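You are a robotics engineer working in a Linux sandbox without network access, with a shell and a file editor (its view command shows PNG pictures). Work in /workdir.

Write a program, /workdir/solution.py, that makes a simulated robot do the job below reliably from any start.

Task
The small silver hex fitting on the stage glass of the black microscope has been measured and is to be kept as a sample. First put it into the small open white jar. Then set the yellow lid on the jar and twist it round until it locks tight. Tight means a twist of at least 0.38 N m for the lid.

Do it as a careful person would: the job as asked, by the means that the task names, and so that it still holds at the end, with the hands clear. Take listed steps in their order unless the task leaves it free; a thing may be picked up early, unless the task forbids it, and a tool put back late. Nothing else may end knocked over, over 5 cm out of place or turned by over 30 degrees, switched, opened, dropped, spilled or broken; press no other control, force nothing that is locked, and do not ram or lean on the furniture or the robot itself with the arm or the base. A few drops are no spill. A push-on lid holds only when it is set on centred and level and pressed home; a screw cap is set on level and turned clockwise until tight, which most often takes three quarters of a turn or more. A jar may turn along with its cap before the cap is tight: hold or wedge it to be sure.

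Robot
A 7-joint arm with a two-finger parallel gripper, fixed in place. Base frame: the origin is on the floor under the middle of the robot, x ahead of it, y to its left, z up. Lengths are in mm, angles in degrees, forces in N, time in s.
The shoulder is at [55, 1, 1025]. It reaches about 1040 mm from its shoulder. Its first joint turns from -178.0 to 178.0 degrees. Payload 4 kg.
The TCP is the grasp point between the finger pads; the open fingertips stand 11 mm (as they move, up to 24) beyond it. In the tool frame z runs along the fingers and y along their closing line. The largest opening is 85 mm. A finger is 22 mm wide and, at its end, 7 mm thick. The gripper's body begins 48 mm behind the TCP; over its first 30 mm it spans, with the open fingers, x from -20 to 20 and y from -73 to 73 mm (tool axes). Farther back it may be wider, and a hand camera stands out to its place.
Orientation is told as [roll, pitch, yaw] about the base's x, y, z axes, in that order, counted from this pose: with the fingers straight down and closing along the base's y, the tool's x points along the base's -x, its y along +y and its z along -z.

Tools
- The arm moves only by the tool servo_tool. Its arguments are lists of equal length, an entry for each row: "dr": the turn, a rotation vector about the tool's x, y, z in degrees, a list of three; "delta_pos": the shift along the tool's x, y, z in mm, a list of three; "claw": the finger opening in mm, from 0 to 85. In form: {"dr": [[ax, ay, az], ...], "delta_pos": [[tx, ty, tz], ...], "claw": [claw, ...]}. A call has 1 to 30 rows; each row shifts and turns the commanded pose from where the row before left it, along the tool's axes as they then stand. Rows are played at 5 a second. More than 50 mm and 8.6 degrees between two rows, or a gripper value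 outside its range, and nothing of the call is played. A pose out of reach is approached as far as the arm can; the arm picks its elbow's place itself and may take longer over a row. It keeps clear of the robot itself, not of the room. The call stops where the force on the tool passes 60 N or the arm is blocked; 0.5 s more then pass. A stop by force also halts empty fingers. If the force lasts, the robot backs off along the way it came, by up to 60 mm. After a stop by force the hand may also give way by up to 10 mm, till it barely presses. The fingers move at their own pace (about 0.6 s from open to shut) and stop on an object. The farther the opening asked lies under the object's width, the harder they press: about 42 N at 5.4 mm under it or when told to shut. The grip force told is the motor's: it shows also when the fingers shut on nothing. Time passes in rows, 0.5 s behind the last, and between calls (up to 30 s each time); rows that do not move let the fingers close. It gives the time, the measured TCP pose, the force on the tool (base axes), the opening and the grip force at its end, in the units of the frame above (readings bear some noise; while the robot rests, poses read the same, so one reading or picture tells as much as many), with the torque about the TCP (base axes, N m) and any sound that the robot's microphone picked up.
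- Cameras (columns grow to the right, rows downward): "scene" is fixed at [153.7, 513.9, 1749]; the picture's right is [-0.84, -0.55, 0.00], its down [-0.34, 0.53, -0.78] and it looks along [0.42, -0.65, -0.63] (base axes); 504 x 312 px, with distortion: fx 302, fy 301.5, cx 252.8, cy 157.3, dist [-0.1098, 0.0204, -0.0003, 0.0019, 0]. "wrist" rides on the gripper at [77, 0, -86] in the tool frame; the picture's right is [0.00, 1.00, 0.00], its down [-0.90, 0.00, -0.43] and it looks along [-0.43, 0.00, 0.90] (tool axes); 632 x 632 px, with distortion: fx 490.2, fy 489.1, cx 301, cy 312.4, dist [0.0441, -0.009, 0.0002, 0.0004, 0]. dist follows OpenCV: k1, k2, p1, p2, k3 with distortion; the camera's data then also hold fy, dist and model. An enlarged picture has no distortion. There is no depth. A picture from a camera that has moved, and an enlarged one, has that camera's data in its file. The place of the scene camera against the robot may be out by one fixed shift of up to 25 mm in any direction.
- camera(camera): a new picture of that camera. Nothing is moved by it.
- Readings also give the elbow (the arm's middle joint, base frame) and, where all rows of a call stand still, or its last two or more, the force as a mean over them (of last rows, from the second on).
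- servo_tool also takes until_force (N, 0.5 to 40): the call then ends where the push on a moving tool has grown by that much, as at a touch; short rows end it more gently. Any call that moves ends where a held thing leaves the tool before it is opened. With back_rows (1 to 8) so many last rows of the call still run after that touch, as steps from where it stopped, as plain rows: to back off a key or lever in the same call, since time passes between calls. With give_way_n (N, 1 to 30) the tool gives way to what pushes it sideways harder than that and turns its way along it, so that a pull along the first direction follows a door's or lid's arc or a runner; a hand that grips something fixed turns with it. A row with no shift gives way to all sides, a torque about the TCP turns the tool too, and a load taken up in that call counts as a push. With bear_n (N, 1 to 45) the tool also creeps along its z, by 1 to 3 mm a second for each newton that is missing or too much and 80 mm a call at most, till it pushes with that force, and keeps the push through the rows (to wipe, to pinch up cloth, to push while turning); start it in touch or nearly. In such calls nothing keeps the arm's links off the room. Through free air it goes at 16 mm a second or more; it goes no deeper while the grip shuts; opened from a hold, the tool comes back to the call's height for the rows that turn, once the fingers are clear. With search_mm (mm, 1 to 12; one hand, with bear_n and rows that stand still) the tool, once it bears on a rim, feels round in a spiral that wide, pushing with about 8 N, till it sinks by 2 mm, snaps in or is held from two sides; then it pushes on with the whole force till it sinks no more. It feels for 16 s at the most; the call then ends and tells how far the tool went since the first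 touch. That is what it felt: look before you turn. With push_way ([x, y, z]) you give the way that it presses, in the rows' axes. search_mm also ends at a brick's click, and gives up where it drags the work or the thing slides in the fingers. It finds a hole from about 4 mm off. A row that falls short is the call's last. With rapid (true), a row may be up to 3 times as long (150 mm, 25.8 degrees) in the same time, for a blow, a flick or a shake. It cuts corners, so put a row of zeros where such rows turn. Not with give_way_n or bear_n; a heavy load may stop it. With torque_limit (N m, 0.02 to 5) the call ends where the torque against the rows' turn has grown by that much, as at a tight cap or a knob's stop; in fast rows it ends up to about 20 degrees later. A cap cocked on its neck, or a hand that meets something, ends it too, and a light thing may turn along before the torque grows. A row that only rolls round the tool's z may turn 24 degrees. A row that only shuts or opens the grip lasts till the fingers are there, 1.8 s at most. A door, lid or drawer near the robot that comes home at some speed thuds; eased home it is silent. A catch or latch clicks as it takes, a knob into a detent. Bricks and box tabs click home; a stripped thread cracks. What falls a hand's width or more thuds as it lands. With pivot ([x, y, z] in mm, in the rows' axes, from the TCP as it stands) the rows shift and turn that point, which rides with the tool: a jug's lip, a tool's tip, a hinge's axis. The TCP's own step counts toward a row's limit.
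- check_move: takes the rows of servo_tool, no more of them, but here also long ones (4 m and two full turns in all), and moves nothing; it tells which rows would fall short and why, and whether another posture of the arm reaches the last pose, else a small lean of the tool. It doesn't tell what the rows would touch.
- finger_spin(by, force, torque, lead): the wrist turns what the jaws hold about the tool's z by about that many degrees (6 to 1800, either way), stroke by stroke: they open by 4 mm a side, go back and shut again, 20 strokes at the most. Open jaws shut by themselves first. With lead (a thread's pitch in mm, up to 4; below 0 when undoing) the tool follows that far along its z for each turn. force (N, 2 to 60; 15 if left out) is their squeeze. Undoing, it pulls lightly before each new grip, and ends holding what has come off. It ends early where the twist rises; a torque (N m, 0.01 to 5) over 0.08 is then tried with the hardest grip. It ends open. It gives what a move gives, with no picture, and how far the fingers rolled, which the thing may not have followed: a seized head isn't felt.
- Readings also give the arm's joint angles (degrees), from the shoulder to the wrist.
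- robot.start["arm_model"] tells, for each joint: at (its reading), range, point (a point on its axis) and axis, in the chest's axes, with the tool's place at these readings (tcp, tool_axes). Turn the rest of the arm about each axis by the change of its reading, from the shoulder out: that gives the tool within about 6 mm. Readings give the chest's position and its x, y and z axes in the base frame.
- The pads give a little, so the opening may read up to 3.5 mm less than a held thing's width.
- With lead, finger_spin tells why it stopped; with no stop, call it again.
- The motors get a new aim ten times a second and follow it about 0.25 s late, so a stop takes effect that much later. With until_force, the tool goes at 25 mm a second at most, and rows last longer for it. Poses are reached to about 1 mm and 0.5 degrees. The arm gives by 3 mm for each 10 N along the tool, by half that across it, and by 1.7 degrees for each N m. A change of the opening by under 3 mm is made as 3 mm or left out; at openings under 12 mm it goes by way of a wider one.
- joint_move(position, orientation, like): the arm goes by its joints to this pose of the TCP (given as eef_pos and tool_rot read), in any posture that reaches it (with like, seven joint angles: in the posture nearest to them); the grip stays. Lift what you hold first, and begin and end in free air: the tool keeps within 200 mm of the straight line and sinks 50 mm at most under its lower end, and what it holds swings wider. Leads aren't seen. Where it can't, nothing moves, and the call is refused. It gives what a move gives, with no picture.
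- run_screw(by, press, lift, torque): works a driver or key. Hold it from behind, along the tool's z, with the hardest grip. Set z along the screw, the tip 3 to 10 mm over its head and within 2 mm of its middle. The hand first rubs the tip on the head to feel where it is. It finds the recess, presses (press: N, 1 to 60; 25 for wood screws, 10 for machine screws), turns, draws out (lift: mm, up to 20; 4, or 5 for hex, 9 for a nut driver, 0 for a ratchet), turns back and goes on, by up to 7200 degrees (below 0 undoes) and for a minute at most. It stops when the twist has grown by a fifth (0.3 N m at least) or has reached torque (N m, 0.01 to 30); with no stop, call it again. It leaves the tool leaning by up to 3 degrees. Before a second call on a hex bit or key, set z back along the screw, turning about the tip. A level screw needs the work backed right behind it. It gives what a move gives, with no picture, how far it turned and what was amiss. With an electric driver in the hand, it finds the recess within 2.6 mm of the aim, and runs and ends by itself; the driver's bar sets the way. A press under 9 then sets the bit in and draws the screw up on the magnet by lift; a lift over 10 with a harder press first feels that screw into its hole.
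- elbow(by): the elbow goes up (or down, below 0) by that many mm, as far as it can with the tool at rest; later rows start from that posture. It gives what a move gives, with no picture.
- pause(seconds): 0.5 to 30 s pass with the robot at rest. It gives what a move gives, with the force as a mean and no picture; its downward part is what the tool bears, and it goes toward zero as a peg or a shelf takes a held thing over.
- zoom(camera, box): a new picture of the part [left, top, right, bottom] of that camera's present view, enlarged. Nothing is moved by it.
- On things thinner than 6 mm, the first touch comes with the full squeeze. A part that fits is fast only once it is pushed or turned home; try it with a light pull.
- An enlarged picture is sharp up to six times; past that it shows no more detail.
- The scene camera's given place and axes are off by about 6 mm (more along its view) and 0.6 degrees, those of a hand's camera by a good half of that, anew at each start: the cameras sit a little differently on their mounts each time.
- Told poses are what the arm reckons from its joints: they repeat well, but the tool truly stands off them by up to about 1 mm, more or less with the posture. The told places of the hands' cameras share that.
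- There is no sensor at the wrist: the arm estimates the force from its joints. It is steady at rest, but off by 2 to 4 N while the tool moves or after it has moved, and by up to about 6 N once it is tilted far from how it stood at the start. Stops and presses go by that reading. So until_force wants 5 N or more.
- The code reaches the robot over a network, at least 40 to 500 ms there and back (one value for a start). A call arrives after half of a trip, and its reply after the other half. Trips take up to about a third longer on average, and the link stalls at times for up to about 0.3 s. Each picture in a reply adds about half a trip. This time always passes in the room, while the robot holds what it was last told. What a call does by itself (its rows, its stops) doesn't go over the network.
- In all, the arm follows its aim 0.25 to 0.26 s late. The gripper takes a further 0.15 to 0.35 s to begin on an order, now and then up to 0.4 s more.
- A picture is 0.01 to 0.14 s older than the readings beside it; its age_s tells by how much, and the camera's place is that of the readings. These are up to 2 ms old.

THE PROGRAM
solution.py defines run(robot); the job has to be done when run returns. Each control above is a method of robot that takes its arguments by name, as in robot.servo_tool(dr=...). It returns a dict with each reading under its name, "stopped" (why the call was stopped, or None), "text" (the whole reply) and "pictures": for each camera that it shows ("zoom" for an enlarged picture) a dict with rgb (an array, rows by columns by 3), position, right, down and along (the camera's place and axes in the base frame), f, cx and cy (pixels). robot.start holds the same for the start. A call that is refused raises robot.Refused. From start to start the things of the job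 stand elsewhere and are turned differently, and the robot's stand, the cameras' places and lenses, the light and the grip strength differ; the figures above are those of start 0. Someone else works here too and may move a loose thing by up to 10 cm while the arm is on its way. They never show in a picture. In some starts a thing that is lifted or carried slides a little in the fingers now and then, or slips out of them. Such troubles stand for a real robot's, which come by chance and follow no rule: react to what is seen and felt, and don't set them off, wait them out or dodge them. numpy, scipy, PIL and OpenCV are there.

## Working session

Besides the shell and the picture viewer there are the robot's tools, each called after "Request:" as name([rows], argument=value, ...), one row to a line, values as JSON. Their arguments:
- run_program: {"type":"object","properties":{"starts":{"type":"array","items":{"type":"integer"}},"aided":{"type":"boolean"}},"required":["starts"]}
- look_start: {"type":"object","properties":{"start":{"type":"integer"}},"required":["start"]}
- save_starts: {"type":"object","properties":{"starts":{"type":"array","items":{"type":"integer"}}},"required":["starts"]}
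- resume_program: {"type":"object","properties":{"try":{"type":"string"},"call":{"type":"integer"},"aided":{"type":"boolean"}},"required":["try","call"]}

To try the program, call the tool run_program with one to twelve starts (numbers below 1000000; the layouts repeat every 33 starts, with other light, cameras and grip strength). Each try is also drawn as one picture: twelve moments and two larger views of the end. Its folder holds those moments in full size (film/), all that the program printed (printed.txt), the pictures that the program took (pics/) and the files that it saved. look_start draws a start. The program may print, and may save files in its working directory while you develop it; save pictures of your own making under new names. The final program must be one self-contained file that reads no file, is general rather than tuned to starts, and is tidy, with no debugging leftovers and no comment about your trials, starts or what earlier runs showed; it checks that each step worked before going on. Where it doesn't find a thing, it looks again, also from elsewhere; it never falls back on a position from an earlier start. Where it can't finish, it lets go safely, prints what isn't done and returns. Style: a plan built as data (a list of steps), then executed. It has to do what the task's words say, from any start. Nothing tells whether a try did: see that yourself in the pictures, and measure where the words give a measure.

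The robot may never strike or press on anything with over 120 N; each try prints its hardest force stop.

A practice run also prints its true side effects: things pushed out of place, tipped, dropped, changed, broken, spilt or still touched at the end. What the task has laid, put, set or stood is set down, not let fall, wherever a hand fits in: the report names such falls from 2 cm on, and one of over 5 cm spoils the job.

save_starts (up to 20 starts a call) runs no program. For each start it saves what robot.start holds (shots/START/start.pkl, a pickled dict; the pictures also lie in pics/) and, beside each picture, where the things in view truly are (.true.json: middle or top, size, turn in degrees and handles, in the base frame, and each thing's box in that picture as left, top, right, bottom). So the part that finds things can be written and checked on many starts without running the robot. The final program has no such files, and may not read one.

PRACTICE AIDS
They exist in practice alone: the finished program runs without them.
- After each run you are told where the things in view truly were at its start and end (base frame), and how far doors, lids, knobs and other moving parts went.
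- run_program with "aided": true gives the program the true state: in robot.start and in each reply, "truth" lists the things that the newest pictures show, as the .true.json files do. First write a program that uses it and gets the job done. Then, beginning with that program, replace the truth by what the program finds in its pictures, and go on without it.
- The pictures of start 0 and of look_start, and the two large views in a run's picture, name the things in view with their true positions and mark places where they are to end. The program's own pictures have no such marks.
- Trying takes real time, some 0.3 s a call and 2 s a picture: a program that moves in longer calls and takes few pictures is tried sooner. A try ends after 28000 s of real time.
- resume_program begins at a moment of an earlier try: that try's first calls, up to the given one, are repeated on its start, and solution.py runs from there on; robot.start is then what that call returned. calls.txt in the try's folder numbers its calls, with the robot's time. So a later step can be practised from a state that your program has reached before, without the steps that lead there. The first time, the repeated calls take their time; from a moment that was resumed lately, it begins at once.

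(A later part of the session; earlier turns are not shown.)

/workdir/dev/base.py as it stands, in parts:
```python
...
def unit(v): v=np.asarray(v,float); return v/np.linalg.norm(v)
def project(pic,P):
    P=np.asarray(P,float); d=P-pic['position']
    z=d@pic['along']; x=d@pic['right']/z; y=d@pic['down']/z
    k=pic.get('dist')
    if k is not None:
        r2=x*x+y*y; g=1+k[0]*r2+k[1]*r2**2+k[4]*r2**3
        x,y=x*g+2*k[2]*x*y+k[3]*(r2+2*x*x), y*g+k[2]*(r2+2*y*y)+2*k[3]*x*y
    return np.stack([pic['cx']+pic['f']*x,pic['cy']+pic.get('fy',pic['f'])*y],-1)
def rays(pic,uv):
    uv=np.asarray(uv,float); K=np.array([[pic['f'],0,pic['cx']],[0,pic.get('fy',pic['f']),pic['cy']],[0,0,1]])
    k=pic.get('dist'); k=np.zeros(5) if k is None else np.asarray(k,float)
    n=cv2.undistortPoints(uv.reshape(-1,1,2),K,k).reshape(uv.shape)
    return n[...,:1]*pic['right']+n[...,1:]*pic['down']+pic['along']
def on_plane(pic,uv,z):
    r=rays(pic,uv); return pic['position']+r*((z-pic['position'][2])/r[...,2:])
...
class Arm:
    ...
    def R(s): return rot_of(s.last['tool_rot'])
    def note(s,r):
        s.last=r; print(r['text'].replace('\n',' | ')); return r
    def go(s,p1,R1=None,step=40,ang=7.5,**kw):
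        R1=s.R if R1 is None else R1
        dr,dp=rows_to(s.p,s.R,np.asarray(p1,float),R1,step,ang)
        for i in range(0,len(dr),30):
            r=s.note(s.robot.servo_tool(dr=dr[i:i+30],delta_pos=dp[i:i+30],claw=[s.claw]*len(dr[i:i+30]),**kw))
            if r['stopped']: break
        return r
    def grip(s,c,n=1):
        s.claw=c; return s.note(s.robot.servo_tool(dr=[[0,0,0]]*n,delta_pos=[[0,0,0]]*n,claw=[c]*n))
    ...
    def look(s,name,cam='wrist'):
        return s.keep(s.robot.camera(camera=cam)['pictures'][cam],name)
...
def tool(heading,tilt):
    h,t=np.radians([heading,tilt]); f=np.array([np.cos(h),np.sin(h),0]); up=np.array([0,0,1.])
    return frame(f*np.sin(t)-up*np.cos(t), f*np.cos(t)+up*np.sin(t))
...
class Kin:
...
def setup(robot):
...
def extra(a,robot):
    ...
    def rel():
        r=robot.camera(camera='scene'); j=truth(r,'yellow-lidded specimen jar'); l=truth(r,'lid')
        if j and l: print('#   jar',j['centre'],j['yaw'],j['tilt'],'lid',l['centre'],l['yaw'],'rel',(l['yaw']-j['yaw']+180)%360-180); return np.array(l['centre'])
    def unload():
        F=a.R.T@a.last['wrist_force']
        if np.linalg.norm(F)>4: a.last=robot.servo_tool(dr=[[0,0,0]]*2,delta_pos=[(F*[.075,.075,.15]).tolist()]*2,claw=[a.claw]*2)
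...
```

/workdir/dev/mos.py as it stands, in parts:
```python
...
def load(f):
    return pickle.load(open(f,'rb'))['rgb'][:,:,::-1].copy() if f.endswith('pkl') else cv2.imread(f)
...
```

View /workdir/pics/m.png

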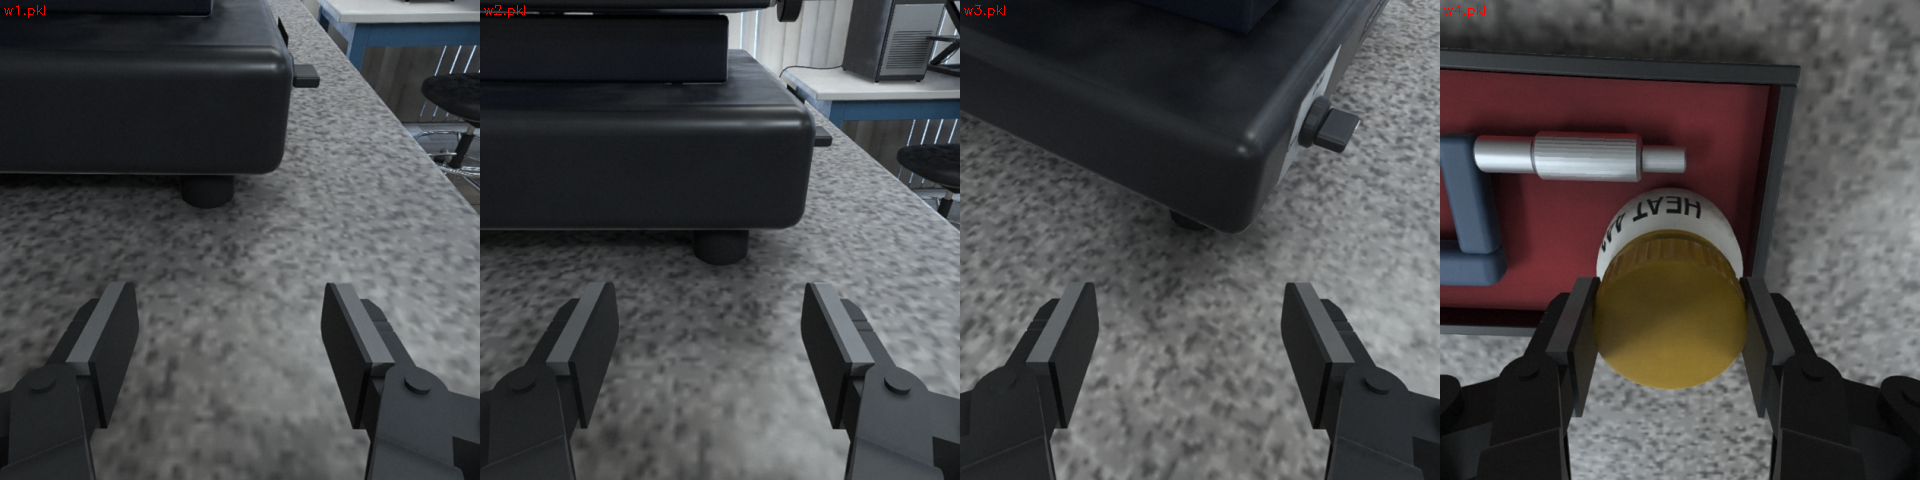

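```bash
cd /workdir; ls; ls dev runs; cat dev/base.py; cat dev/lg.sh
```

```text
dev
pics
runs
shots
solution.py
start0
tab.py
dev:
base.py
e1.py
e10.py
e11.py
e2.py
e3.py
e4.py
e5.py
e6.py
e7.py
e8.py
e9.py
lg.sh
m1.py
m2.py
m3.py
m4.py
m5.py
m6.py
mos.py

runs:
002_start1
004_start0
005_start0
006_start0
007_start0
008_start0
009_start0
010_start0
011_start0
012_start0
013_start0
014_start0
015_start0
016_start0
import numpy as np, cv2, pickle
from scipy.spatial.transform import Rotation as Rot
R0=np.diag([-1.,1,-1])
def rot_of(rpy): return Rot.from_euler('xyz',rpy,degrees=True).as_matrix()@R0
def rpy_of(R): return Rot.from_matrix(R@R0).as_euler('xyz',degrees=True)
def unit(v): v=np.asarray(v,float); return v/np.linalg.norm(v)
def project(pic,P):
    P=np.asarray(P,float); d=P-pic['position']
    z=d@pic['along']; x=d@pic['right']/z; y=d@pic['down']/z
    k=pic.get('dist')
    if k is not None:
        r2=x*x+y*y; g=1+k[0]*r2+k[1]*r2**2+k[4]*r2**3
        x,y=x*g+2*k[2]*x*y+k[3]*(r2+2*x*x), y*g+k[2]*(r2+2*y*y)+2*k[3]*x*y
    return np.stack([pic['cx']+pic['f']*x,pic['cy']+pic.get('fy',pic['f'])*y],-1)
def rays(pic,uv):
    uv=np.asarray(uv,float); K=np.array([[pic['f'],0,pic['cx']],[0,pic.get('fy',pic['f']),pic['cy']],[0,0,1]])
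    k=pic.get('dist'); k=np.zeros(5) if k is None else np.asarray(k,float)
    n=cv2.undistortPoints(uv.reshape(-1,1,2),K,k).reshape(uv.shape)
    return n[...,:1]*pic['right']+n[...,1:]*pic['down']+pic['along']
def on_plane(pic,uv,z):
    r=rays(pic,uv); return pic['position']+r*((z-pic['position'][2])/r[...,2:])
def rows_to(p,R,p1,R1,step=40,ang=7.5):
    rv=Rot.from_matrix(R.T@R1).as_rotvec()
    n=int(max(1,np.ceil(np.linalg.norm(p1-p)/step),np.ceil(np.degrees(np.linalg.norm(rv))/ang)))
    dr=[];dp=[]
    for i in range(n):
        Ri=R@Rot.from_rotvec(rv*i/n).as_matrix()
        dp.append((Ri.T@(p1-p)/n).tolist()); dr.append(np.degrees(rv/n).tolist())
    return dr,dp
def truth(r,name):
    for t in r.get('truth',[]):
        if t['name']==name: return t
def frame(z,xhint):
    z=unit(z); x=unit(np.asarray(xhint,float)-z*np.dot(xhint,z)); return np.column_stack([x,np.cross(z,x),z])
class Arm:
    def __init__(s,robot):
        s.robot=robot; s.last=robot.start; s.claw=85; s.n=0
    @property
    def p(s): return np.array(s.last['eef_pos'])
    @property
    def R(s): return rot_of(s.last['tool_rot'])
    def note(s,r):
        s.last=r; print(r['text'].replace('\n',' | ')); return r
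    def go(s,p1,R1=None,step=40,ang=7.5,**kw):
        R1=s.R if R1 is None else R1
        dr,dp=rows_to(s.p,s.R,np.asarray(p1,float),R1,step,ang)
        for i in range(0,len(dr),30):
            r=s.note(s.robot.servo_tool(dr=dr[i:i+30],delta_pos=dp[i:i+30],claw=[s.claw]*len(dr[i:i+30]),**kw))
            if r['stopped']: break
        return r
    def grip(s,c,n=1):
        s.claw=c; return s.note(s.robot.servo_tool(dr=[[0,0,0]]*n,delta_pos=[[0,0,0]]*n,claw=[c]*n))
    def keep(s,pic,name):
        pickle.dump(pic,open(name+'.pkl','wb')); return pic
    def look(s,name,cam='wrist'):
        return s.keep(s.robot.camera(camera=cam)['pictures'][cam],name)
    def zoom(s,name,cam,box):
        return s.keep(s.robot.zoom(camera=cam,box=[int(b) for b in box])['pictures']['zoom'],name)
def tool(heading,tilt):
    h,t=np.radians([heading,tilt]); f=np.array([np.cos(h),np.sin(h),0]); up=np.array([0,0,1.])
    return frame(f*np.sin(t)-up*np.cos(t), f*np.cos(t)+up*np.sin(t))
from scipy.optimize import least_squares
class Kin:
    def __init__(s,st):
        m=st['arm_model']; s.at=np.array(m['at']); s.rng=np.array(m['range']); c=np.array(st['chest position'])
        s.pt=np.array(m['point'])+c; s.ax=np.array([unit(a) for a in m['axis']]); s.tcp=np.array(m['tcp'])+c; s.R=np.array(m['tool_axes']).T
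    def fk(s,q):
        R=np.eye(3);t=np.zeros(3);pts=[]
        Rs=Rot.from_rotvec(s.ax*np.radians(np.asarray(q)-s.at)[:,None]).as_matrix()
        for Ri,p in zip(Rs,s.pt):
            pts.append(R@p+t); t=R@(p-Ri@p)+t; R=R@Ri
        return R@s.tcp+t,R@s.R,np.array(pts)
    def ik(s,p,R,q0):
        def res(q):
            a,B,_=s.fk(q); return np.r_[a-p,5*np.degrees(Rot.from_matrix(B@R.T).as_rotvec()),0.02*q[2],0.002*(q-q0)]
        r=least_squares(res,np.clip(q0,s.rng[:,0]+3,s.rng[:,1]-3),bounds=(s.rng[:,0]+2,s.rng[:,1]-2))
        return r.x,np.linalg.norm(r.fun[:6])
def setup(robot):
    import sys; sys.stdout=open('log.txt','w',buffering=1)
    a=Arm(robot); k=Kin(robot.start) if 'arm_model' in robot.start else None
    def jm(p1,R1,q0=np.array([5,0,0,90,0,60,0.])):
        p1=np.asarray(p1,float); q=k.ik(p1,R1,q0)[0] if k else q0
        a.note(robot.joint_move(position=p1.tolist(),orientation=rpy_of(R1).tolist(),like=q.tolist()))
    def tr():
        r=robot.camera(camera='scene'); print([(t['name'][:3],t['centre'],t.get('yaw'),t.get('tilt'),t.get('foot_top_z'),t.get('now')) for t in r['truth'] if t['name'][:3] in('hex','yel','lid')]); return r
    return a,jm,tr
def extra(a,robot):
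    def turn(d,n,dz=0,**kw):
        r=a.last=robot.servo_tool(dr=[[0,0,d/n]]*n,delta_pos=[[0,0,dz/n]]*n,claw=[a.claw]*n,**kw); return r
    def rel():
        r=robot.camera(camera='scene'); j=truth(r,'yellow-lidded specimen jar'); l=truth(r,'lid')
        if j and l: print('#   jar',j['centre'],j['yaw'],j['tilt'],'lid',l['centre'],l['yaw'],'rel',(l['yaw']-j['yaw']+180)%360-180); return np.array(l['centre'])
    def unload():
        F=a.R.T@a.last['wrist_force']
        if np.linalg.norm(F)>4: a.last=robot.servo_tool(dr=[[0,0,0]]*2,delta_pos=[(F*[.075,.075,.15]).tolist()]*2,claw=[a.claw]*2)
    return turn,rel,unload
sed -E 's/ \| chest position.*//; s/ \| elbow: \[[^]]*\]//; s/ \| joints allow[^]]*\]//; s/finger_//g; s/eef_pos/p/; s/tool_rot/r/; s/wrist_force/F/; s/ft_torque/T/; s/joint angles/q/; s/, /,/g' "$@"
```

```bash
cd /workdir; cat dev/e11.py; echo ------; cat dev/e10.py; echo -----; cat dev/e8.py; echo; cat shots/0/pics/000_scene.true.json | head -c 5000; cat runs/011_start0/calls.txt | tail -30 | cut -c1-200
```

```text
def run(robot):
    a,jm,tr=setup(robot); a.claw=0; turn,rel,unload=extra(a,robot)
    unload(); c=rel(); a.grip(62)
    a.go([c[0],c[1],1080],tool(0,0))
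    a.go([560,200,1060],tool(-60,40)); a.go([580,90,960],tool(-90,75)); a.look('w1')
    a.go([600,70,960],tool(-90,85)); a.look('w2'); a.go([540,50,1000],tool(-60,60)); a.look('w3'); a.go([560,200,1060],tool(-60,40))
    a.go([c[0],c[1],1080],tool(0,0))
    a.go([c[0],c[1],982],tool(0,0)); a.go([c[0],c[1],982],tool(0,0)); a.grip(0)
    def drag(name,x,y,z):
        a.go([a.p[0],a.p[1],max(a.p[2]+30,z+100)],tool(0,0)); a.go([x,y,a.p[2]],tool(0,0)); a.go([x,y,z+80],tool(0,0))
        a.go([x,y,z+45],tool(0,0),step=3,until_force=6); turn(0,7,bear_n=25); out=[]
        for d in (4,4,4,-4,-4,-4,-4,-4,4,4,4,4):
            r=robot.servo_tool(dr=[[0,0,0]],delta_pos=[[d,0,0]],claw=[0],bear_n=25); a.last=r; out.append((r['eef_pos'][0],round(r['wrist_force'][0]/r['wrist_force'][2],2)))
        print('#',name,a.p,out); unload(); rel()
    a.go([500,150,1230],tool(0,0))
    drag('stage',620,-30,1140)
    a.go([500,150,1230],tool(0,0))
    drag('tray',610,335,925); a.look('w4')
    drag('counter',500,150,914); a.grip(62)
------
def run(robot):
    a,jm,tr=setup(robot); a.claw=0
    def turn(d,n,dz=0,**kw):
        r=a.last=robot.servo_tool(dr=[[0,0,d/n]]*n,delta_pos=[[0,0,dz/n]]*n,claw=[a.claw]*n,**kw); return r
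    def rel():
        r=robot.camera(camera='scene'); j=truth(r,'yellow-lidded specimen jar'); l=truth(r,'lid')
        if j and l: print('#   jar',j['centre'],j['yaw'],j['tilt'],'lid',l['yaw'],'rel',(l['yaw']-j['yaw']+180)%360-180); return np.array(l['centre'])
    def unload():
        F=a.last['wrist_force'][2]
        if F>4: turn(0,2,dz=-0.3*F)
    unload(); c=rel(); a.grip(62)
    a.go([c[0],c[1],982],tool(0,0)); a.go([c[0],c[1],982],tool(0,0)); a.grip(0); turn(0,7,bear_n=25)
    for d in (4,4,4,-4,-4,-4,-4,-4,-4,4,4,4,4):
        r=robot.servo_tool(dr=[[0,0,0]],delta_pos=[[0,d,0]],claw=[0],bear_n=25); a.last=r; print('# drag',d,r['eef_pos'],r['wrist_force'],r['ft_torque'])
    unload(); a.grip(62); c=rel()
    a.go([c[0],c[1],1015],tool(0,0)); a.grip(30); a.go([c[0],c[1],1005],tool(0,0)); a.go([c[0],c[1],1005],tool(0,0))
    a.go([c[0],c[1],990],tool(0,0),step=2,until_force=6); print('# touch',a.last['eef_pos'],a.last['wrist_force'])
    for N in (30,45,55):
        for i in range(3):
            r=turn(0,3,dz=0.3*(N-a.last['wrist_force'][2])); print('# load',r['eef_pos'],r['wrist_force'],r['finger_gap'],r['stopped'])
        r=turn(24,4); print('# turn',r['eef_pos'],r['tool_rot'],r['wrist_force'],r['ft_torque'],r['finger_gap'],r['stopped']); rel()
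    unload(); a.go(a.p+[0,0,30]); rel()
-----
def run(robot):
    a,jm,tr=setup(robot); a.claw=0
    def turn(d,n,claw=0,**kw):
        y0=a.last['tool_rot'][2]; T0=a.last['ft_torque'][2]
        r=a.last=robot.servo_tool(dr=[[0,0,d/n]]*n,delta_pos=[[0,0,0]]*n,claw=[claw]*n,**kw)
        print(d,n,kw,'turned %.1f'%((y0-r['tool_rot'][2]+180)%360-180),'z',r['eef_pos'][2],'F',r['wrist_force'][2],'Tz',T0,r['ft_torque'][2],'gap',r['finger_gap'],r['stopped'],[l for l in r['text'].split('\n') if 'torque' in l and not l.startswith('ft_') or 'sound' in l])
        return r
    def rel():
        r=robot.camera(camera='scene'); j=truth(r,'yellow-lidded specimen jar'); l=truth(r,'lid')
        if j and l: print('   jar',j['centre'],j['yaw'],'lid',l['yaw'],'rel',(l['yaw']-j['yaw']+180)%360-180); return np.array(l['centre'])
    c=rel(); a.grip(62)
    for lim in (.3,.2,.15,.1,.05):
        for i in range(3):
            turn(-30,4,62); turn(30,4,62,torque_limit=lim)
    for N in (20,35,45):
        for lim in (.5,.4,.3,.2):
            a.grip(62); c=rel(); a.go([c[0],c[1],983],tool(0,0)); a.grip(0)
            turn(0,3,bear_n=N); turn(30,4,bear_n=N,torque_limit=lim)
    rel(); a.grip(62)

{"time_s": 0.0, "things": [{"name": "hex fitting", "centre": [668.0, -235.0, 1155.0], "size": [30.0, 26.0, 30.0], "yaw": 179.0, "tilt": 0, "foot_top_z": [1140.0, 1170.0], "box": [238, 119, 245, 129]}, {"name": "yellow-lidded specimen jar", "centre": [479.0, 144.0, 943.0], "size": [56.0, 56.0, 58.0], "yaw": 160.0, "tilt": 0, "foot_top_z": [914.0, 972.0], "box": [214, 250, 233, 275]}, {"name": "measuring microscope lamp dial", "centre": [541.0, -90.0, 978.0], "handles": [[534.0, -90.0, 978.0]], "moves": "turns", "axis": [1.0, 0.0, 0.0], "pivot": [550.0, -90.0, 978.0], "now": 180.0, "shut_open": [0.0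, 180.0], "box": [246, 192, 255, 201]}, {"name": "lid", "centre": [550.0, 220.0, 921.0], "size": [47.0, 47.0, 15.0], "yaw": -90.0, "tilt": 0, "foot_top_z": [914.0, 929.0], "box": [181, 265, 198, 282]}, {"name": "measuring microscope stage", "centre": [690.0, -201.0, 1114.0], "moves": "slides", "axis": [0.0, -1.0, 0.0], "now": 0.0, "shut_open": [-20.0, 20.0], "box": [164, 99, 264, 182]}, {"name": "measuring microscope cross slide", "centre": [689.0, -200.0, 1062.0], "moves": "slides", "axis": [1.0, 0.0, 0.0], "now": 0.0, "shut_open": [-20.0, 20.0], "box": [227, 147, 264, 182]}]}36 52.5 s servo_tool
37 52.6 s camera
38 53.8 s servo_tool
39 53.9 s camera
40 54.0 s camera
41 57.4 s servo_tool
42 57.5 s camera
43 57.6 s camera
44 59.6 s servo_tool
45 60.4 s servo_tool
46 60.4 s camera
47 62.7 s servo_tool
48 62.8 s camera
49 64.4 s servo_tool
50 64.4 s camera
51 66.0 s servo_tool
52 66.1 s camera
53 67.7 s servo_tool
54 67.8 s camera
55 69.4 s servo_tool
56 69.4 s camera
57 71.0 s servo_tool
58 71.1 s camera
59 72.7 s servo_tool
60 72.8 s camera
61 74.4 s servo_tool
62 74.4 s camera
63 76.0 s servo_tool
64 76.1 s camera
65 76.2 s camera
```

View /workdir/start0/pics/000_scene.png

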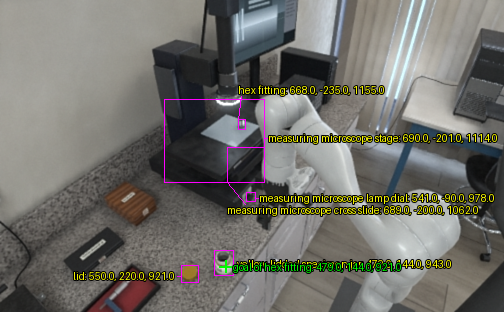

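```bash
cd /workdir; cat > dev/e12.py <<'E'
def run(robot):
    a,jm,tr=setup(robot); a.claw=0; turn,rel,unload=extra(a,robot)
    unload(); c=rel(); a.grip(62)
    a.go([c[0],c[1],982],tool(0,0)); a.go([c[0],c[1],982],tool(0,0))
    a.note(robot.finger_spin(by=180,force=40,torque=0.5,lead=4)); c=rel()
    a.go([c[0],c[1],982],tool(0,0))
    a.note(robot.finger_spin(by=120,force=60,torque=0.5)); c=rel()
    a.go([c[0],c[1],1040],tool(0,0)); rel()
E
cat dev/base.py dev/e12.py > solution.py
```

```text
(no output)
```

Request:
resume_program(try="runs/011_start0", call=60, aided=true)

```text
start 0: the program ran to its end; ended at 107 s after 12 calls; force stops 0; side effects: none; picture: runs/017_start0/film.png
truly, at the start (base frame, mm): hex fitting middle [668.0, -235.0, 1155.0], turned 179.0 degrees; yellow-lidded specimen jar middle [479.0, 144.0, 943.0], turned 160.0 degrees; measuring microscope lamp dial middle [541.0, -90.0, 978.0], turned to 180.0 degrees (shut 0.0, open 180.0); lid middle [550.0, 220.0, 921.0], turned -90.0 degrees; measuring microscope stage middle [690.0, -201.0, 1114.0], slid to 0.0 (shut -20.0, open 20.0); measuring microscope cross slide middle [689.0, -200.0, 1062.0], slid to 0.0 (shut -20.0, open 20.0)
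truly, at the end (base frame, mm): yellow-lidded specimen jar middle [469.0, 155.0, 943.0], turned -144.0 degrees; lid middle [469.0, 155.0, 969.0], turned -105.0 degrees; measuring microscope lamp dial middle [541.0, -90.0, 978.0], turned to 180.0 degrees (shut 0.0, open 180.0); third counter unit shallow drawer middle [630.0, 155.0, 766.0], slid to 0.0 (shut 0.0, open 394.0); micrometer case middle [650.0, 420.0, 926.0], turned -90.0 degrees; outside micrometer middle [650.0, 415.0, 935.0], turned -90.0 degrees; measuring microscope cross slide middle [689.0, -200.0, 1062.0], slid to 0.0 (shut -20.0, open 20.0); measuring microscope stage middle [690.0, -201.0, 1114.0], slid to 0.0 (shut -20.0, open 20.0); instrument case middle [850.0, 340.0, 927.0], turned -93.0 degrees; instrument case middle [900.0, 140.0, 944.0], turned -90.0 degrees
truly, parts that move: measuring microscope lamp dial turns from 0 (shut) to 180 (open) degrees: 180 at the start, 180 to 180 on the way, 180 at the end; measuring microscope stage slides from -20 (shut) to 20 (open) mm: 0 at the start, 0 to 0 on the way, 0 at the end; measuring microscope cross slide slides from -20 (shut) to 20 (open) mm: 0 at the start, 0 to 0 on the way, 0 at the end; third counter unit shallow drawer slides from 0 (shut) to 394 (open) mm: 0 at the start, 0 to 0 on the way, 0 at the end; measuring microscope front feed screw turns from -3600 (shut) to 3600 (open) degrees: 0 at the start, 0 to 0 on the way, 0 at the end
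```

```bash
cd /workdir; sh dev/lg.sh runs/017_start0/log.txt; grep -o 'chest axes.*' runs/017_start0/log.txt | cut -c60-
```

```text
#   jar [472.0,157.0,943.0] 157.0 1 lid [471.0,156.0,968.0] -165.0 rel 38.0
t: 75.3 | p: [471.0,156.3,982.9] | r: [-0.6,0.3,124.7] | F: [0.6,-0.9,0.2] | mean force: [0.52,-0.87,0.39] | T: [0.06,-0.01,-0.24] | gap: 62.1 | force: 0.0 | q: [31.1,20.7,14.4,93.4,-5.4,65.9,-70.7]
t: 77.4 | p: [469.1,155.4,973.4] | r: [0.1,-0.5,-179.6] | F: [-0.2,-0.6,0.6] | T: [-0.13,0.03,-0.23] | gap: 62.1 | force: 0.0 | q: [22.2,21.6,2.2,93.4,-0.9,65.5,-19.3]
t: 78.2 | p: [470.5,156.3,982.5] | r: [-0.2,0.0,-180.0] | F: [-0.7,-1.0,0.2] | T: [-0.02,-0.19,-0.23] | gap: 62.1 | force: 0.0 | q: [22.2,21.0,2.3,92.6,-1.1,66.4,-19.6]
t: 88.7 | p: [468.9,155.8,982.9] | r: [-0.2,0.2,0.0] | F: [-0.3,-0.7,0.1] | mean force: [-0.2,-0.88,0.15] | T: [-0.19,0.01,-0.13] | gap: 69.9 | force: 0.1 | q: [59.5,28.6,58.8,94.0,-25.2,72.2,-175.8]
#   jar [468.0,156.0,943.0] -24.0 0 lid [468.0,156.0,969.0] 15.0 rel 39.0
t: 94.2 | p: [469.2,154.8,982.5] | r: [0.1,0.0,180.0] | F: [0.4,-0.4,0.6] | T: [-0.01,0.16,-0.04] | gap: 62.1 | force: 0.0 | q: [32.1,20.9,16.0,93.2,-6.0,66.7,-14.7]
t: 102.6 | p: [468.0,155.4,982.9] | r: [0.0,-0.1,59.9] | F: [0.5,-1.8,0.4] | mean force: [0.48,-1.53,0.45] | T: [0.23,-0.1,-0.11] | gap: 69.9 | force: 0.0 | q: [44.3,22.3,33.5,93.9,-13.2,67.7,-127.8]
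#   jar [469.0,155.0,943.0] -144.0 0 lid [469.0,155.0,969.0] -105.0 rel 39.0
t: 106.7 | p: [469.7,153.8,1040.5] | r: [-0.2,-0.1,-179.7] | F: [-0.5,-0.9,1.3] | T: [0.05,0.06,-0.11] | gap: 62.1 | force: 0.0 | q: [26.4,18.2,8.6,85.6,-3.0,76.4,-17.3]
#   jar [469.0,155.0,943.0] -144.0 0 lid [469.0,155.0,969.0] -105.0 rel 39.0
.0]]
.0]]
.0]]
.0]] | fingers rolled: 180.0 | strokes: 2
.0]]
.0]] | fingers rolled: 120.0 | strokes: 2
.0]]
```

```bash
cd /workdir; cat dev/mos.py; python3 dev/mos.py /tmp/a.png 2 632 runs/016_start0/w1.pkl runs/016_start0/w2.pkl runs/016_start0/w3.pkl runs/016_start0/w4.pkl; python3 - <<'E'
import pickle
for n in '123':
    p=pickle.load(open(f'/workdir/runs/016_start0/w{n}.pkl','rb')); print({k:v for k,v in p.items() if k!='rgb'})
E
```

```text
import sys,cv2,numpy as np,pickle
def load(f):
    return pickle.load(open(f,'rb'))['rgb'][:,:,::-1].copy() if f.endswith('pkl') else cv2.imread(f)
def mosaic(ims,cols,w,out,labels=None):
    ims=[cv2.resize(i,(w,int(i.shape[0]*w/i.shape[1])),interpolation=cv2.INTER_AREA if i.shape[1]>w else cv2.INTER_CUBIC) for i in ims]
    h=max(i.shape[0] for i in ims)
    ims=[cv2.copyMakeBorder(i,0,h-i.shape[0],0,0,0) for i in ims]
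    if labels:
        for i,l in zip(ims,labels): cv2.putText(i,str(l),(3,14),0,.45,(0,0,255),1)
    while len(ims)%cols: ims.append(np.zeros_like(ims[0]))
    cv2.imwrite(out,np.vstack([np.hstack(ims[i:i+cols]) for i in range(0,len(ims),cols)]))
if __name__=='__main__':
    out,cols,w=sys.argv[1],int(sys.argv[2]),int(sys.argv[3])
    mosaic([load(f) for f in sys.argv[4:]],cols,w,out,[f.split('/')[-1] for f in sys.argv[4:]])
{'position': array([ 580.2,  152.4, 1055.5]), 'right': array([-1.0e+00,  7.0e-04,  2.8e-03]), 'down': array([-0.0017,  0.6517, -0.7585]), 'along': array([-0.0024, -0.7585, -0.6517]), 'f': 490.2, 'cx': 301.0, 'cy': 312.4, 'fy': 489.1, 'dist': array([ 0.0441, -0.009 ,  0.0002,  0.0004,  0.    ]), 'model': 'radial', 'age_s': 0.025}
{'position': array([ 600.8,  148.9, 1046.6]), 'right': array([-1.    ,  0.0017, -0.0053]), 'down': array([ 0.0054,  0.511 , -0.8597]), 'along': array([ 0.0013, -0.8597, -0.511 ]), 'f': 490.2, 'cx': 301.0, 'cy': 312.4, 'fy': 489.1, 'dist': array([ 0.0441, -0.009 ,  0.0002,  0.0004,  0.    ]), 'model': 'radial', 'age_s': 0.024}
{'position': array([ 521.8,   80.6, 1107.3]), 'right': array([-0.8661, -0.4997,  0.0042]), 'down': array([-0.4136,  0.712 , -0.5674]), 'along': array([ 0.2806, -0.4931, -0.8235]), 'f': 490.2, 'cx': 301.0, 'cy': 312.4, 'fy': 489.1, 'dist': array([ 0.0441, -0.009 ,  0.0002,  0.0004,  0.    ]), 'model': 'radial', 'age_s': 0.03}
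```

View /tmp/a.png

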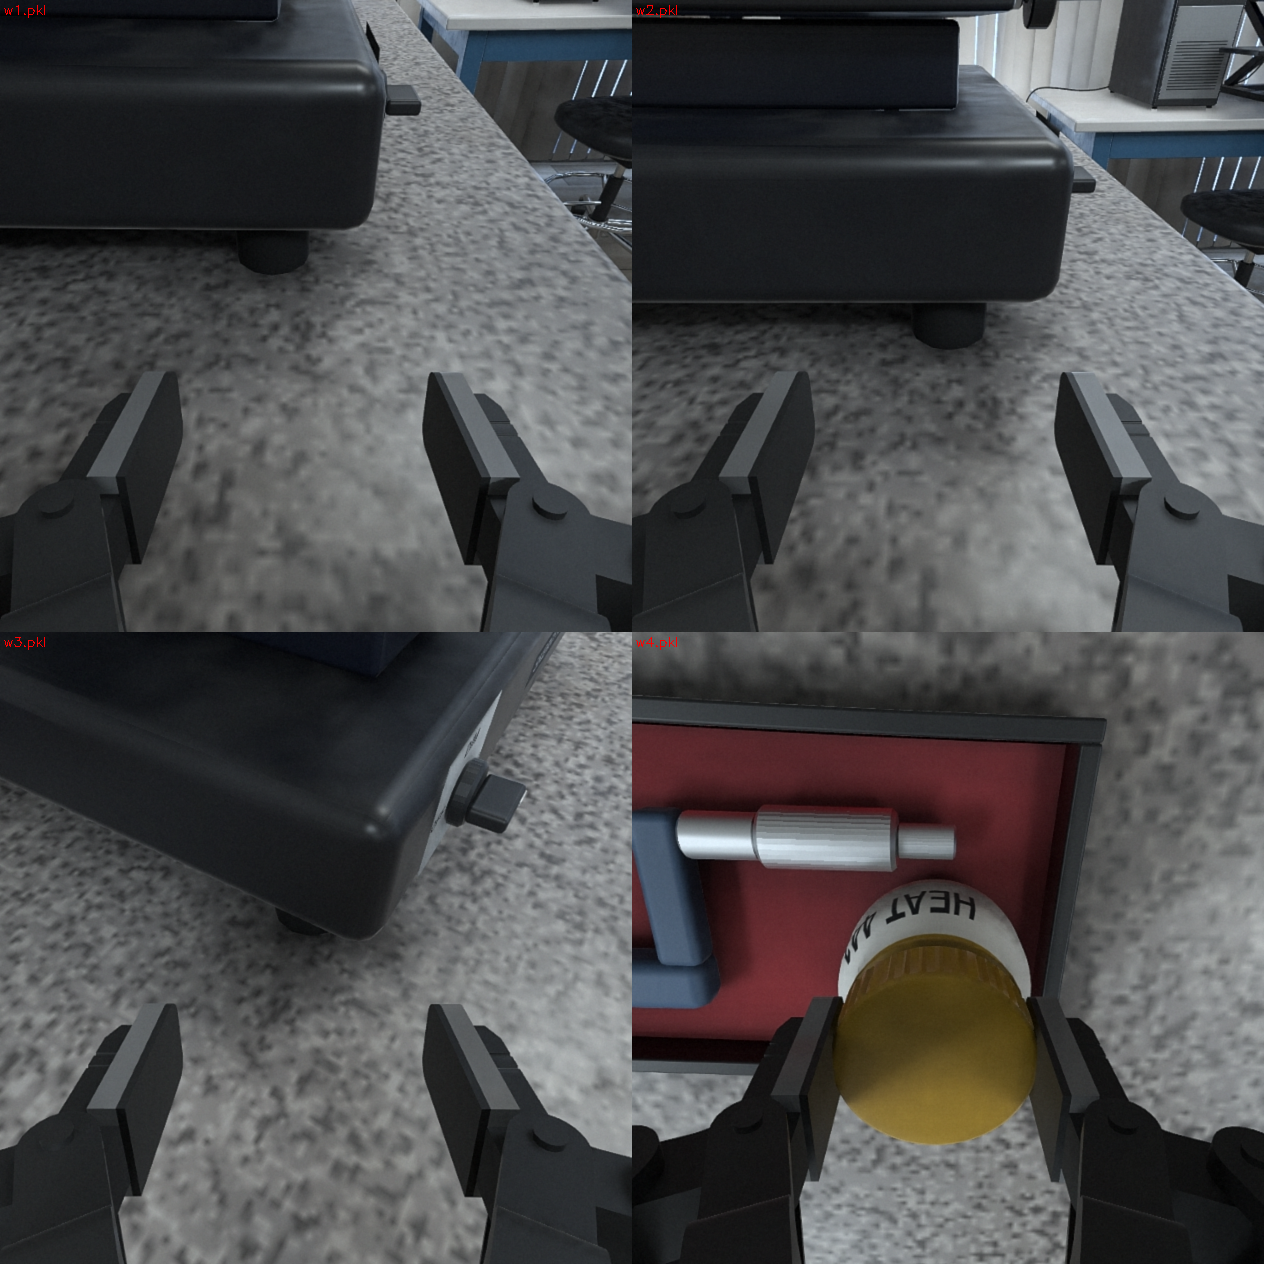

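```bash
cd /workdir; python3 - <<'E'
import pickle,sys
sys.path.insert(0,'dev')
from base import *
P=[pickle.load(open(f'/workdir/runs/016_start0/w{n}.pkl','rb')) for n in '123']
def tri(obs):
    A=np.zeros((3,3));b=np.zeros(3)
    for p,uv in obs:
        d=unit(rays(p,np.array(uv,float))); M=np.eye(3)-np.outer(d,d); A+=M;b+=M@p['position']
    X=np.linalg.solve(A,b); return X.round(1),[ (project(p,X)-uv).round(1) for p,uv in obs]
print('foot front',on_plane(P[0],[272,274],914),on_plane(P[1],[316,349],914))
print('foot sides',on_plane(P[1],[282,333],914),on_plane(P[1],[351,333],914))
print('highlight',tri([(P[0],[366,87]),(P[1],[424,162]),(P[2],[373,196])]))
for y in (-15,-20,-24,-28,-32,-40):
    o=[]
    for p,uv in ((P[0],[200,230]),(P[1],[200,302]),(P[0],[200,62]),(P[1],[200,142])):
        r=rays(p,np.array(uv,float)); o.append((p['position']+r*(y-p['position'][1])/r[1])[2].round(1))
    r=rays(P[2],np.array([100,193.]));o.append((P[2]['position']+r*(y-P[2]['position'][1])/r[1]).round(1))
    print(y,o)
E
cat > dev/e13.py <<'E'
def run(robot):
    a,jm,tr=setup(robot); a.claw=0; turn,rel,unload=extra(a,robot)
    unload(); c=rel(); a.grip(62)
    a.go([c[0],c[1],1060],tool(0,0)); a.go([c[0],c[1],1060],tool(-90,0)); R=tool(-90,40)
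    g=np.array([c[0],c[1],969])-R[:,2]*8
    a.go(g-R[:,2]*50,R); a.go(g,R); a.go(g,R); a.grip(0); a.look('w0'); rel()
    a.go(g+[0,0,10],R); a.go([640,60,g[2]+10],R)
    for dz in (30,20,10,5,1):
        a.go([640,25,g[2]+dz],R); a.go([640,25,g[2]+dz],R); a.go([640,-20,g[2]+dz],R,step=2,until_force=6)
        print('# dz',dz,a.p,a.last['wrist_force']); rel()
        if dz in(1,): a.look('w1')
        a.go([640,25,g[2]+dz],R)
    a.go([640,60,g[2]+10],R); a.go(g+[0,0,10],R); a.go(g,R); a.grip(62)
E
cat dev/base.py dev/e13.py > solution.py
```

```text
foot front [593.78693639 -41.02349922 914.        ] [594.14484666 -40.37207636 914.        ]
foot sides [610.56524668 -54.30264424 914.        ] [576.49329864 -53.97827753 914.        ]
highlight (array([ 558. ,  -28.4, 1003.7]), [array([-1.6, -1.4]), array([-2.1, -2.1]), array([2.7, 5.2])])
-15 [np.float64(954.3), np.float64(954.1), np.float64(1014.2), np.float64(1013.0), array([673.3, -15. , 965. ])]
-20 [np.float64(951.3), np.float64(951.3), np.float64(1013.0), np.float64(1012.0), array([681.3, -20. , 957.6])]
-24 [np.float64(948.9), np.float64(949.0), np.float64(1012.0), np.float64(1011.2), array([687.6, -24. , 951.6])]
-28 [np.float64(946.4), np.float64(946.7), np.float64(1011.0), np.float64(1010.4), array([693.9, -28. , 945.7])]
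-32 [np.float64(944.0), np.float64(944.5), np.float64(1010.0), np.float64(1009.6), array([700.3, -32. , 939.7])]
-40 [np.float64(939.2), np.float64(940.0), np.float64(1008.0), np.float64(1007.9), array([713. , -40. , 927.8])]
```

Request:
resume_program(try="runs/011_start0", call=64, aided=true)

```text
start 0: the program ran to its end; ended at 122 s after 43 calls; force stops 0; side effects: none; picture: runs/018_start0/film.png
truly, at the start (base frame, mm): hex fitting middle [668.0, -235.0, 1155.0], turned 179.0 degrees; yellow-lidded specimen jar middle [479.0, 144.0, 943.0], turned 160.0 degrees; measuring microscope lamp dial middle [541.0, -90.0, 978.0], turned to 180.0 degrees (shut 0.0, open 180.0); lid middle [550.0, 220.0, 921.0], turned -90.0 degrees; measuring microscope stage middle [690.0, -201.0, 1114.0], slid to 0.0 (shut -20.0, open 20.0); measuring microscope cross slide middle [689.0, -200.0, 1062.0], slid to 0.0 (shut -20.0, open 20.0)
truly, at the end (base frame, mm): lid middle [473.0, 155.0, 968.0], turned 120.0 degrees; measuring microscope lamp dial middle [541.0, -90.0, 978.0], turned to 180.0 degrees (shut 0.0, open 180.0); third counter unit shallow drawer middle [630.0, 155.0, 766.0], slid to 0.0 (shut 0.0, open 394.0); micrometer case middle [650.0, 420.0, 926.0], turned -90.0 degrees; outside micrometer middle [650.0, 415.0, 935.0], turned -90.0 degrees; instrument case middle [850.0, 340.0, 927.0], turned -93.0 degrees; instrument case middle [900.0, 140.0, 944.0], turned -90.0 degrees; measuring microscope cross slide middle [689.0, -200.0, 1062.0], slid to 0.0 (shut -20.0, open 20.0); measuring microscope front feed screw middle [524.0, -263.0, 1062.0], turned to 0.0 degrees (shut -3600.0, open 3600.0); measuring microscope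 stage middle [690.0, -201.0, 1114.0], slid to 0.0 (shut -20.0, open 20.0)
truly, parts that move: measuring microscope lamp dial turns from 0 (shut) to 180 (open) degrees: 180 at the start, 180 to 180 on the way, 180 at the end; measuring microscope stage slides from -20 (shut) to 20 (open) mm: 0 at the start, 0 to 0 on the way, 0 at the end; measuring microscope cross slide slides from -20 (shut) to 20 (open) mm: 0 at the start, 0 to 0 on the way, 0 at the end; third counter unit shallow drawer slides from 0 (shut) to 394 (open) mm: 0 at the start, 0 to 0 on the way, 0 at the end; measuring microscope front feed screw turns from -3600 (shut) to 3600 (open) degrees: 0 at the start, 0 to 0 on the way, 0 at the end; fourth counter unit shallow drawer slides from 0 (shut) to 394 (open) mm: 0 at the start, 0 to 0 on the way, 0 at the end
```

```bash
cd /workdir; grep '^#' runs/018_start0/log.txt;  python3 dev/mos.py /tmp/a.png 2 500 runs/018_start0/w0.pkl runs/018_start0/w1.pkl
```

```text
#   jar [472.0, 155.0, 943.0] 112.0 0 lid [472.0, 156.0, 968.0] 121.0 rel 9.0
# dz 30 [ 639.7   20.8 1004.1] [1.7, 1.5, 0.0]
# dz 20 [640.2  21.5 994.4] [1.8, 0.3, -2.2]
# dz 10 [640.   17.9 984.2] [1.3, 1.3, -1.1]
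# dz 5 [639.9  16.3 979.2] [0.5, 1.3, -0.8]
# dz 1 [639.7  15.8 975.4] [2.8, 1.4, 1.5]
```

View /tmp/a.png

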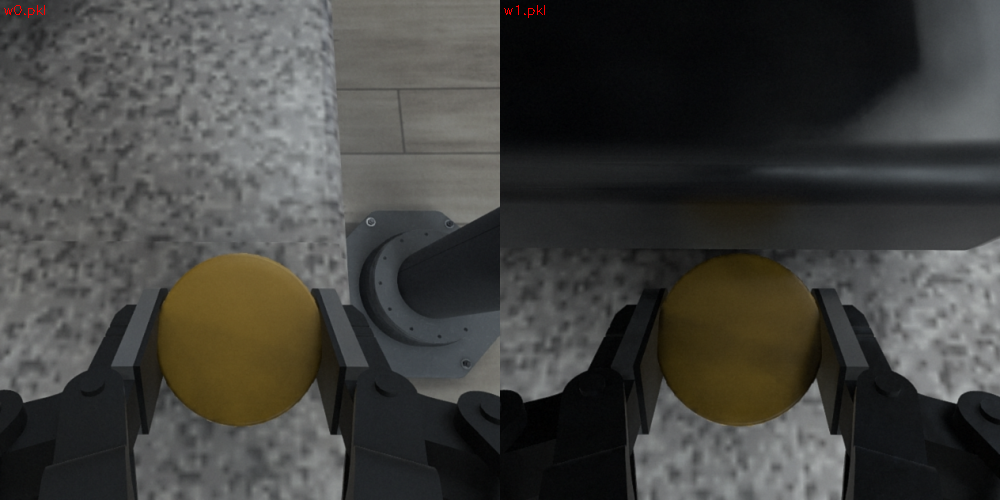

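```bash
cd /workdir; cat > dev/e13.py <<'E'
def run(robot):
    a,jm,tr=setup(robot); a.claw=0; turn,rel,unload=extra(a,robot)
    unload(); c=rel(); a.grip(62)
    a.go([c[0],c[1],1060],tool(0,0)); a.go([c[0],c[1],1060],tool(-90,0)); R=tool(-90,58)
    g=np.array([c[0],c[1],970])-R[:,2]*3
    a.go(g-R[:,2]*50,R); a.go(g,R); a.go(g,R); a.grip(0); a.look('w0'); rel(); print('# g',g)
    a.go(g+[0,0,10],R); a.go([640,60,g[2]+10],R)
    for dz in (30,20,15,10,5,1):
        a.go([640,20,g[2]+dz],R); a.go([640,20,g[2]+dz],R); a.go([640,-20,g[2]+dz],R,step=1.5,until_force=6)
        print('# dz',dz,a.p,a.last['wrist_force'],a.last['ft_torque']); a.look('w%d'%dz)
        a.go([640,20,g[2]+dz],R)
    a.go([640,60,g[2]+10],R); a.go(g+[0,0,10],R); a.go(g,R); a.grip(62); rel()
E
cat dev/base.py dev/e13.py > solution.py
```

```text
(no output)
```

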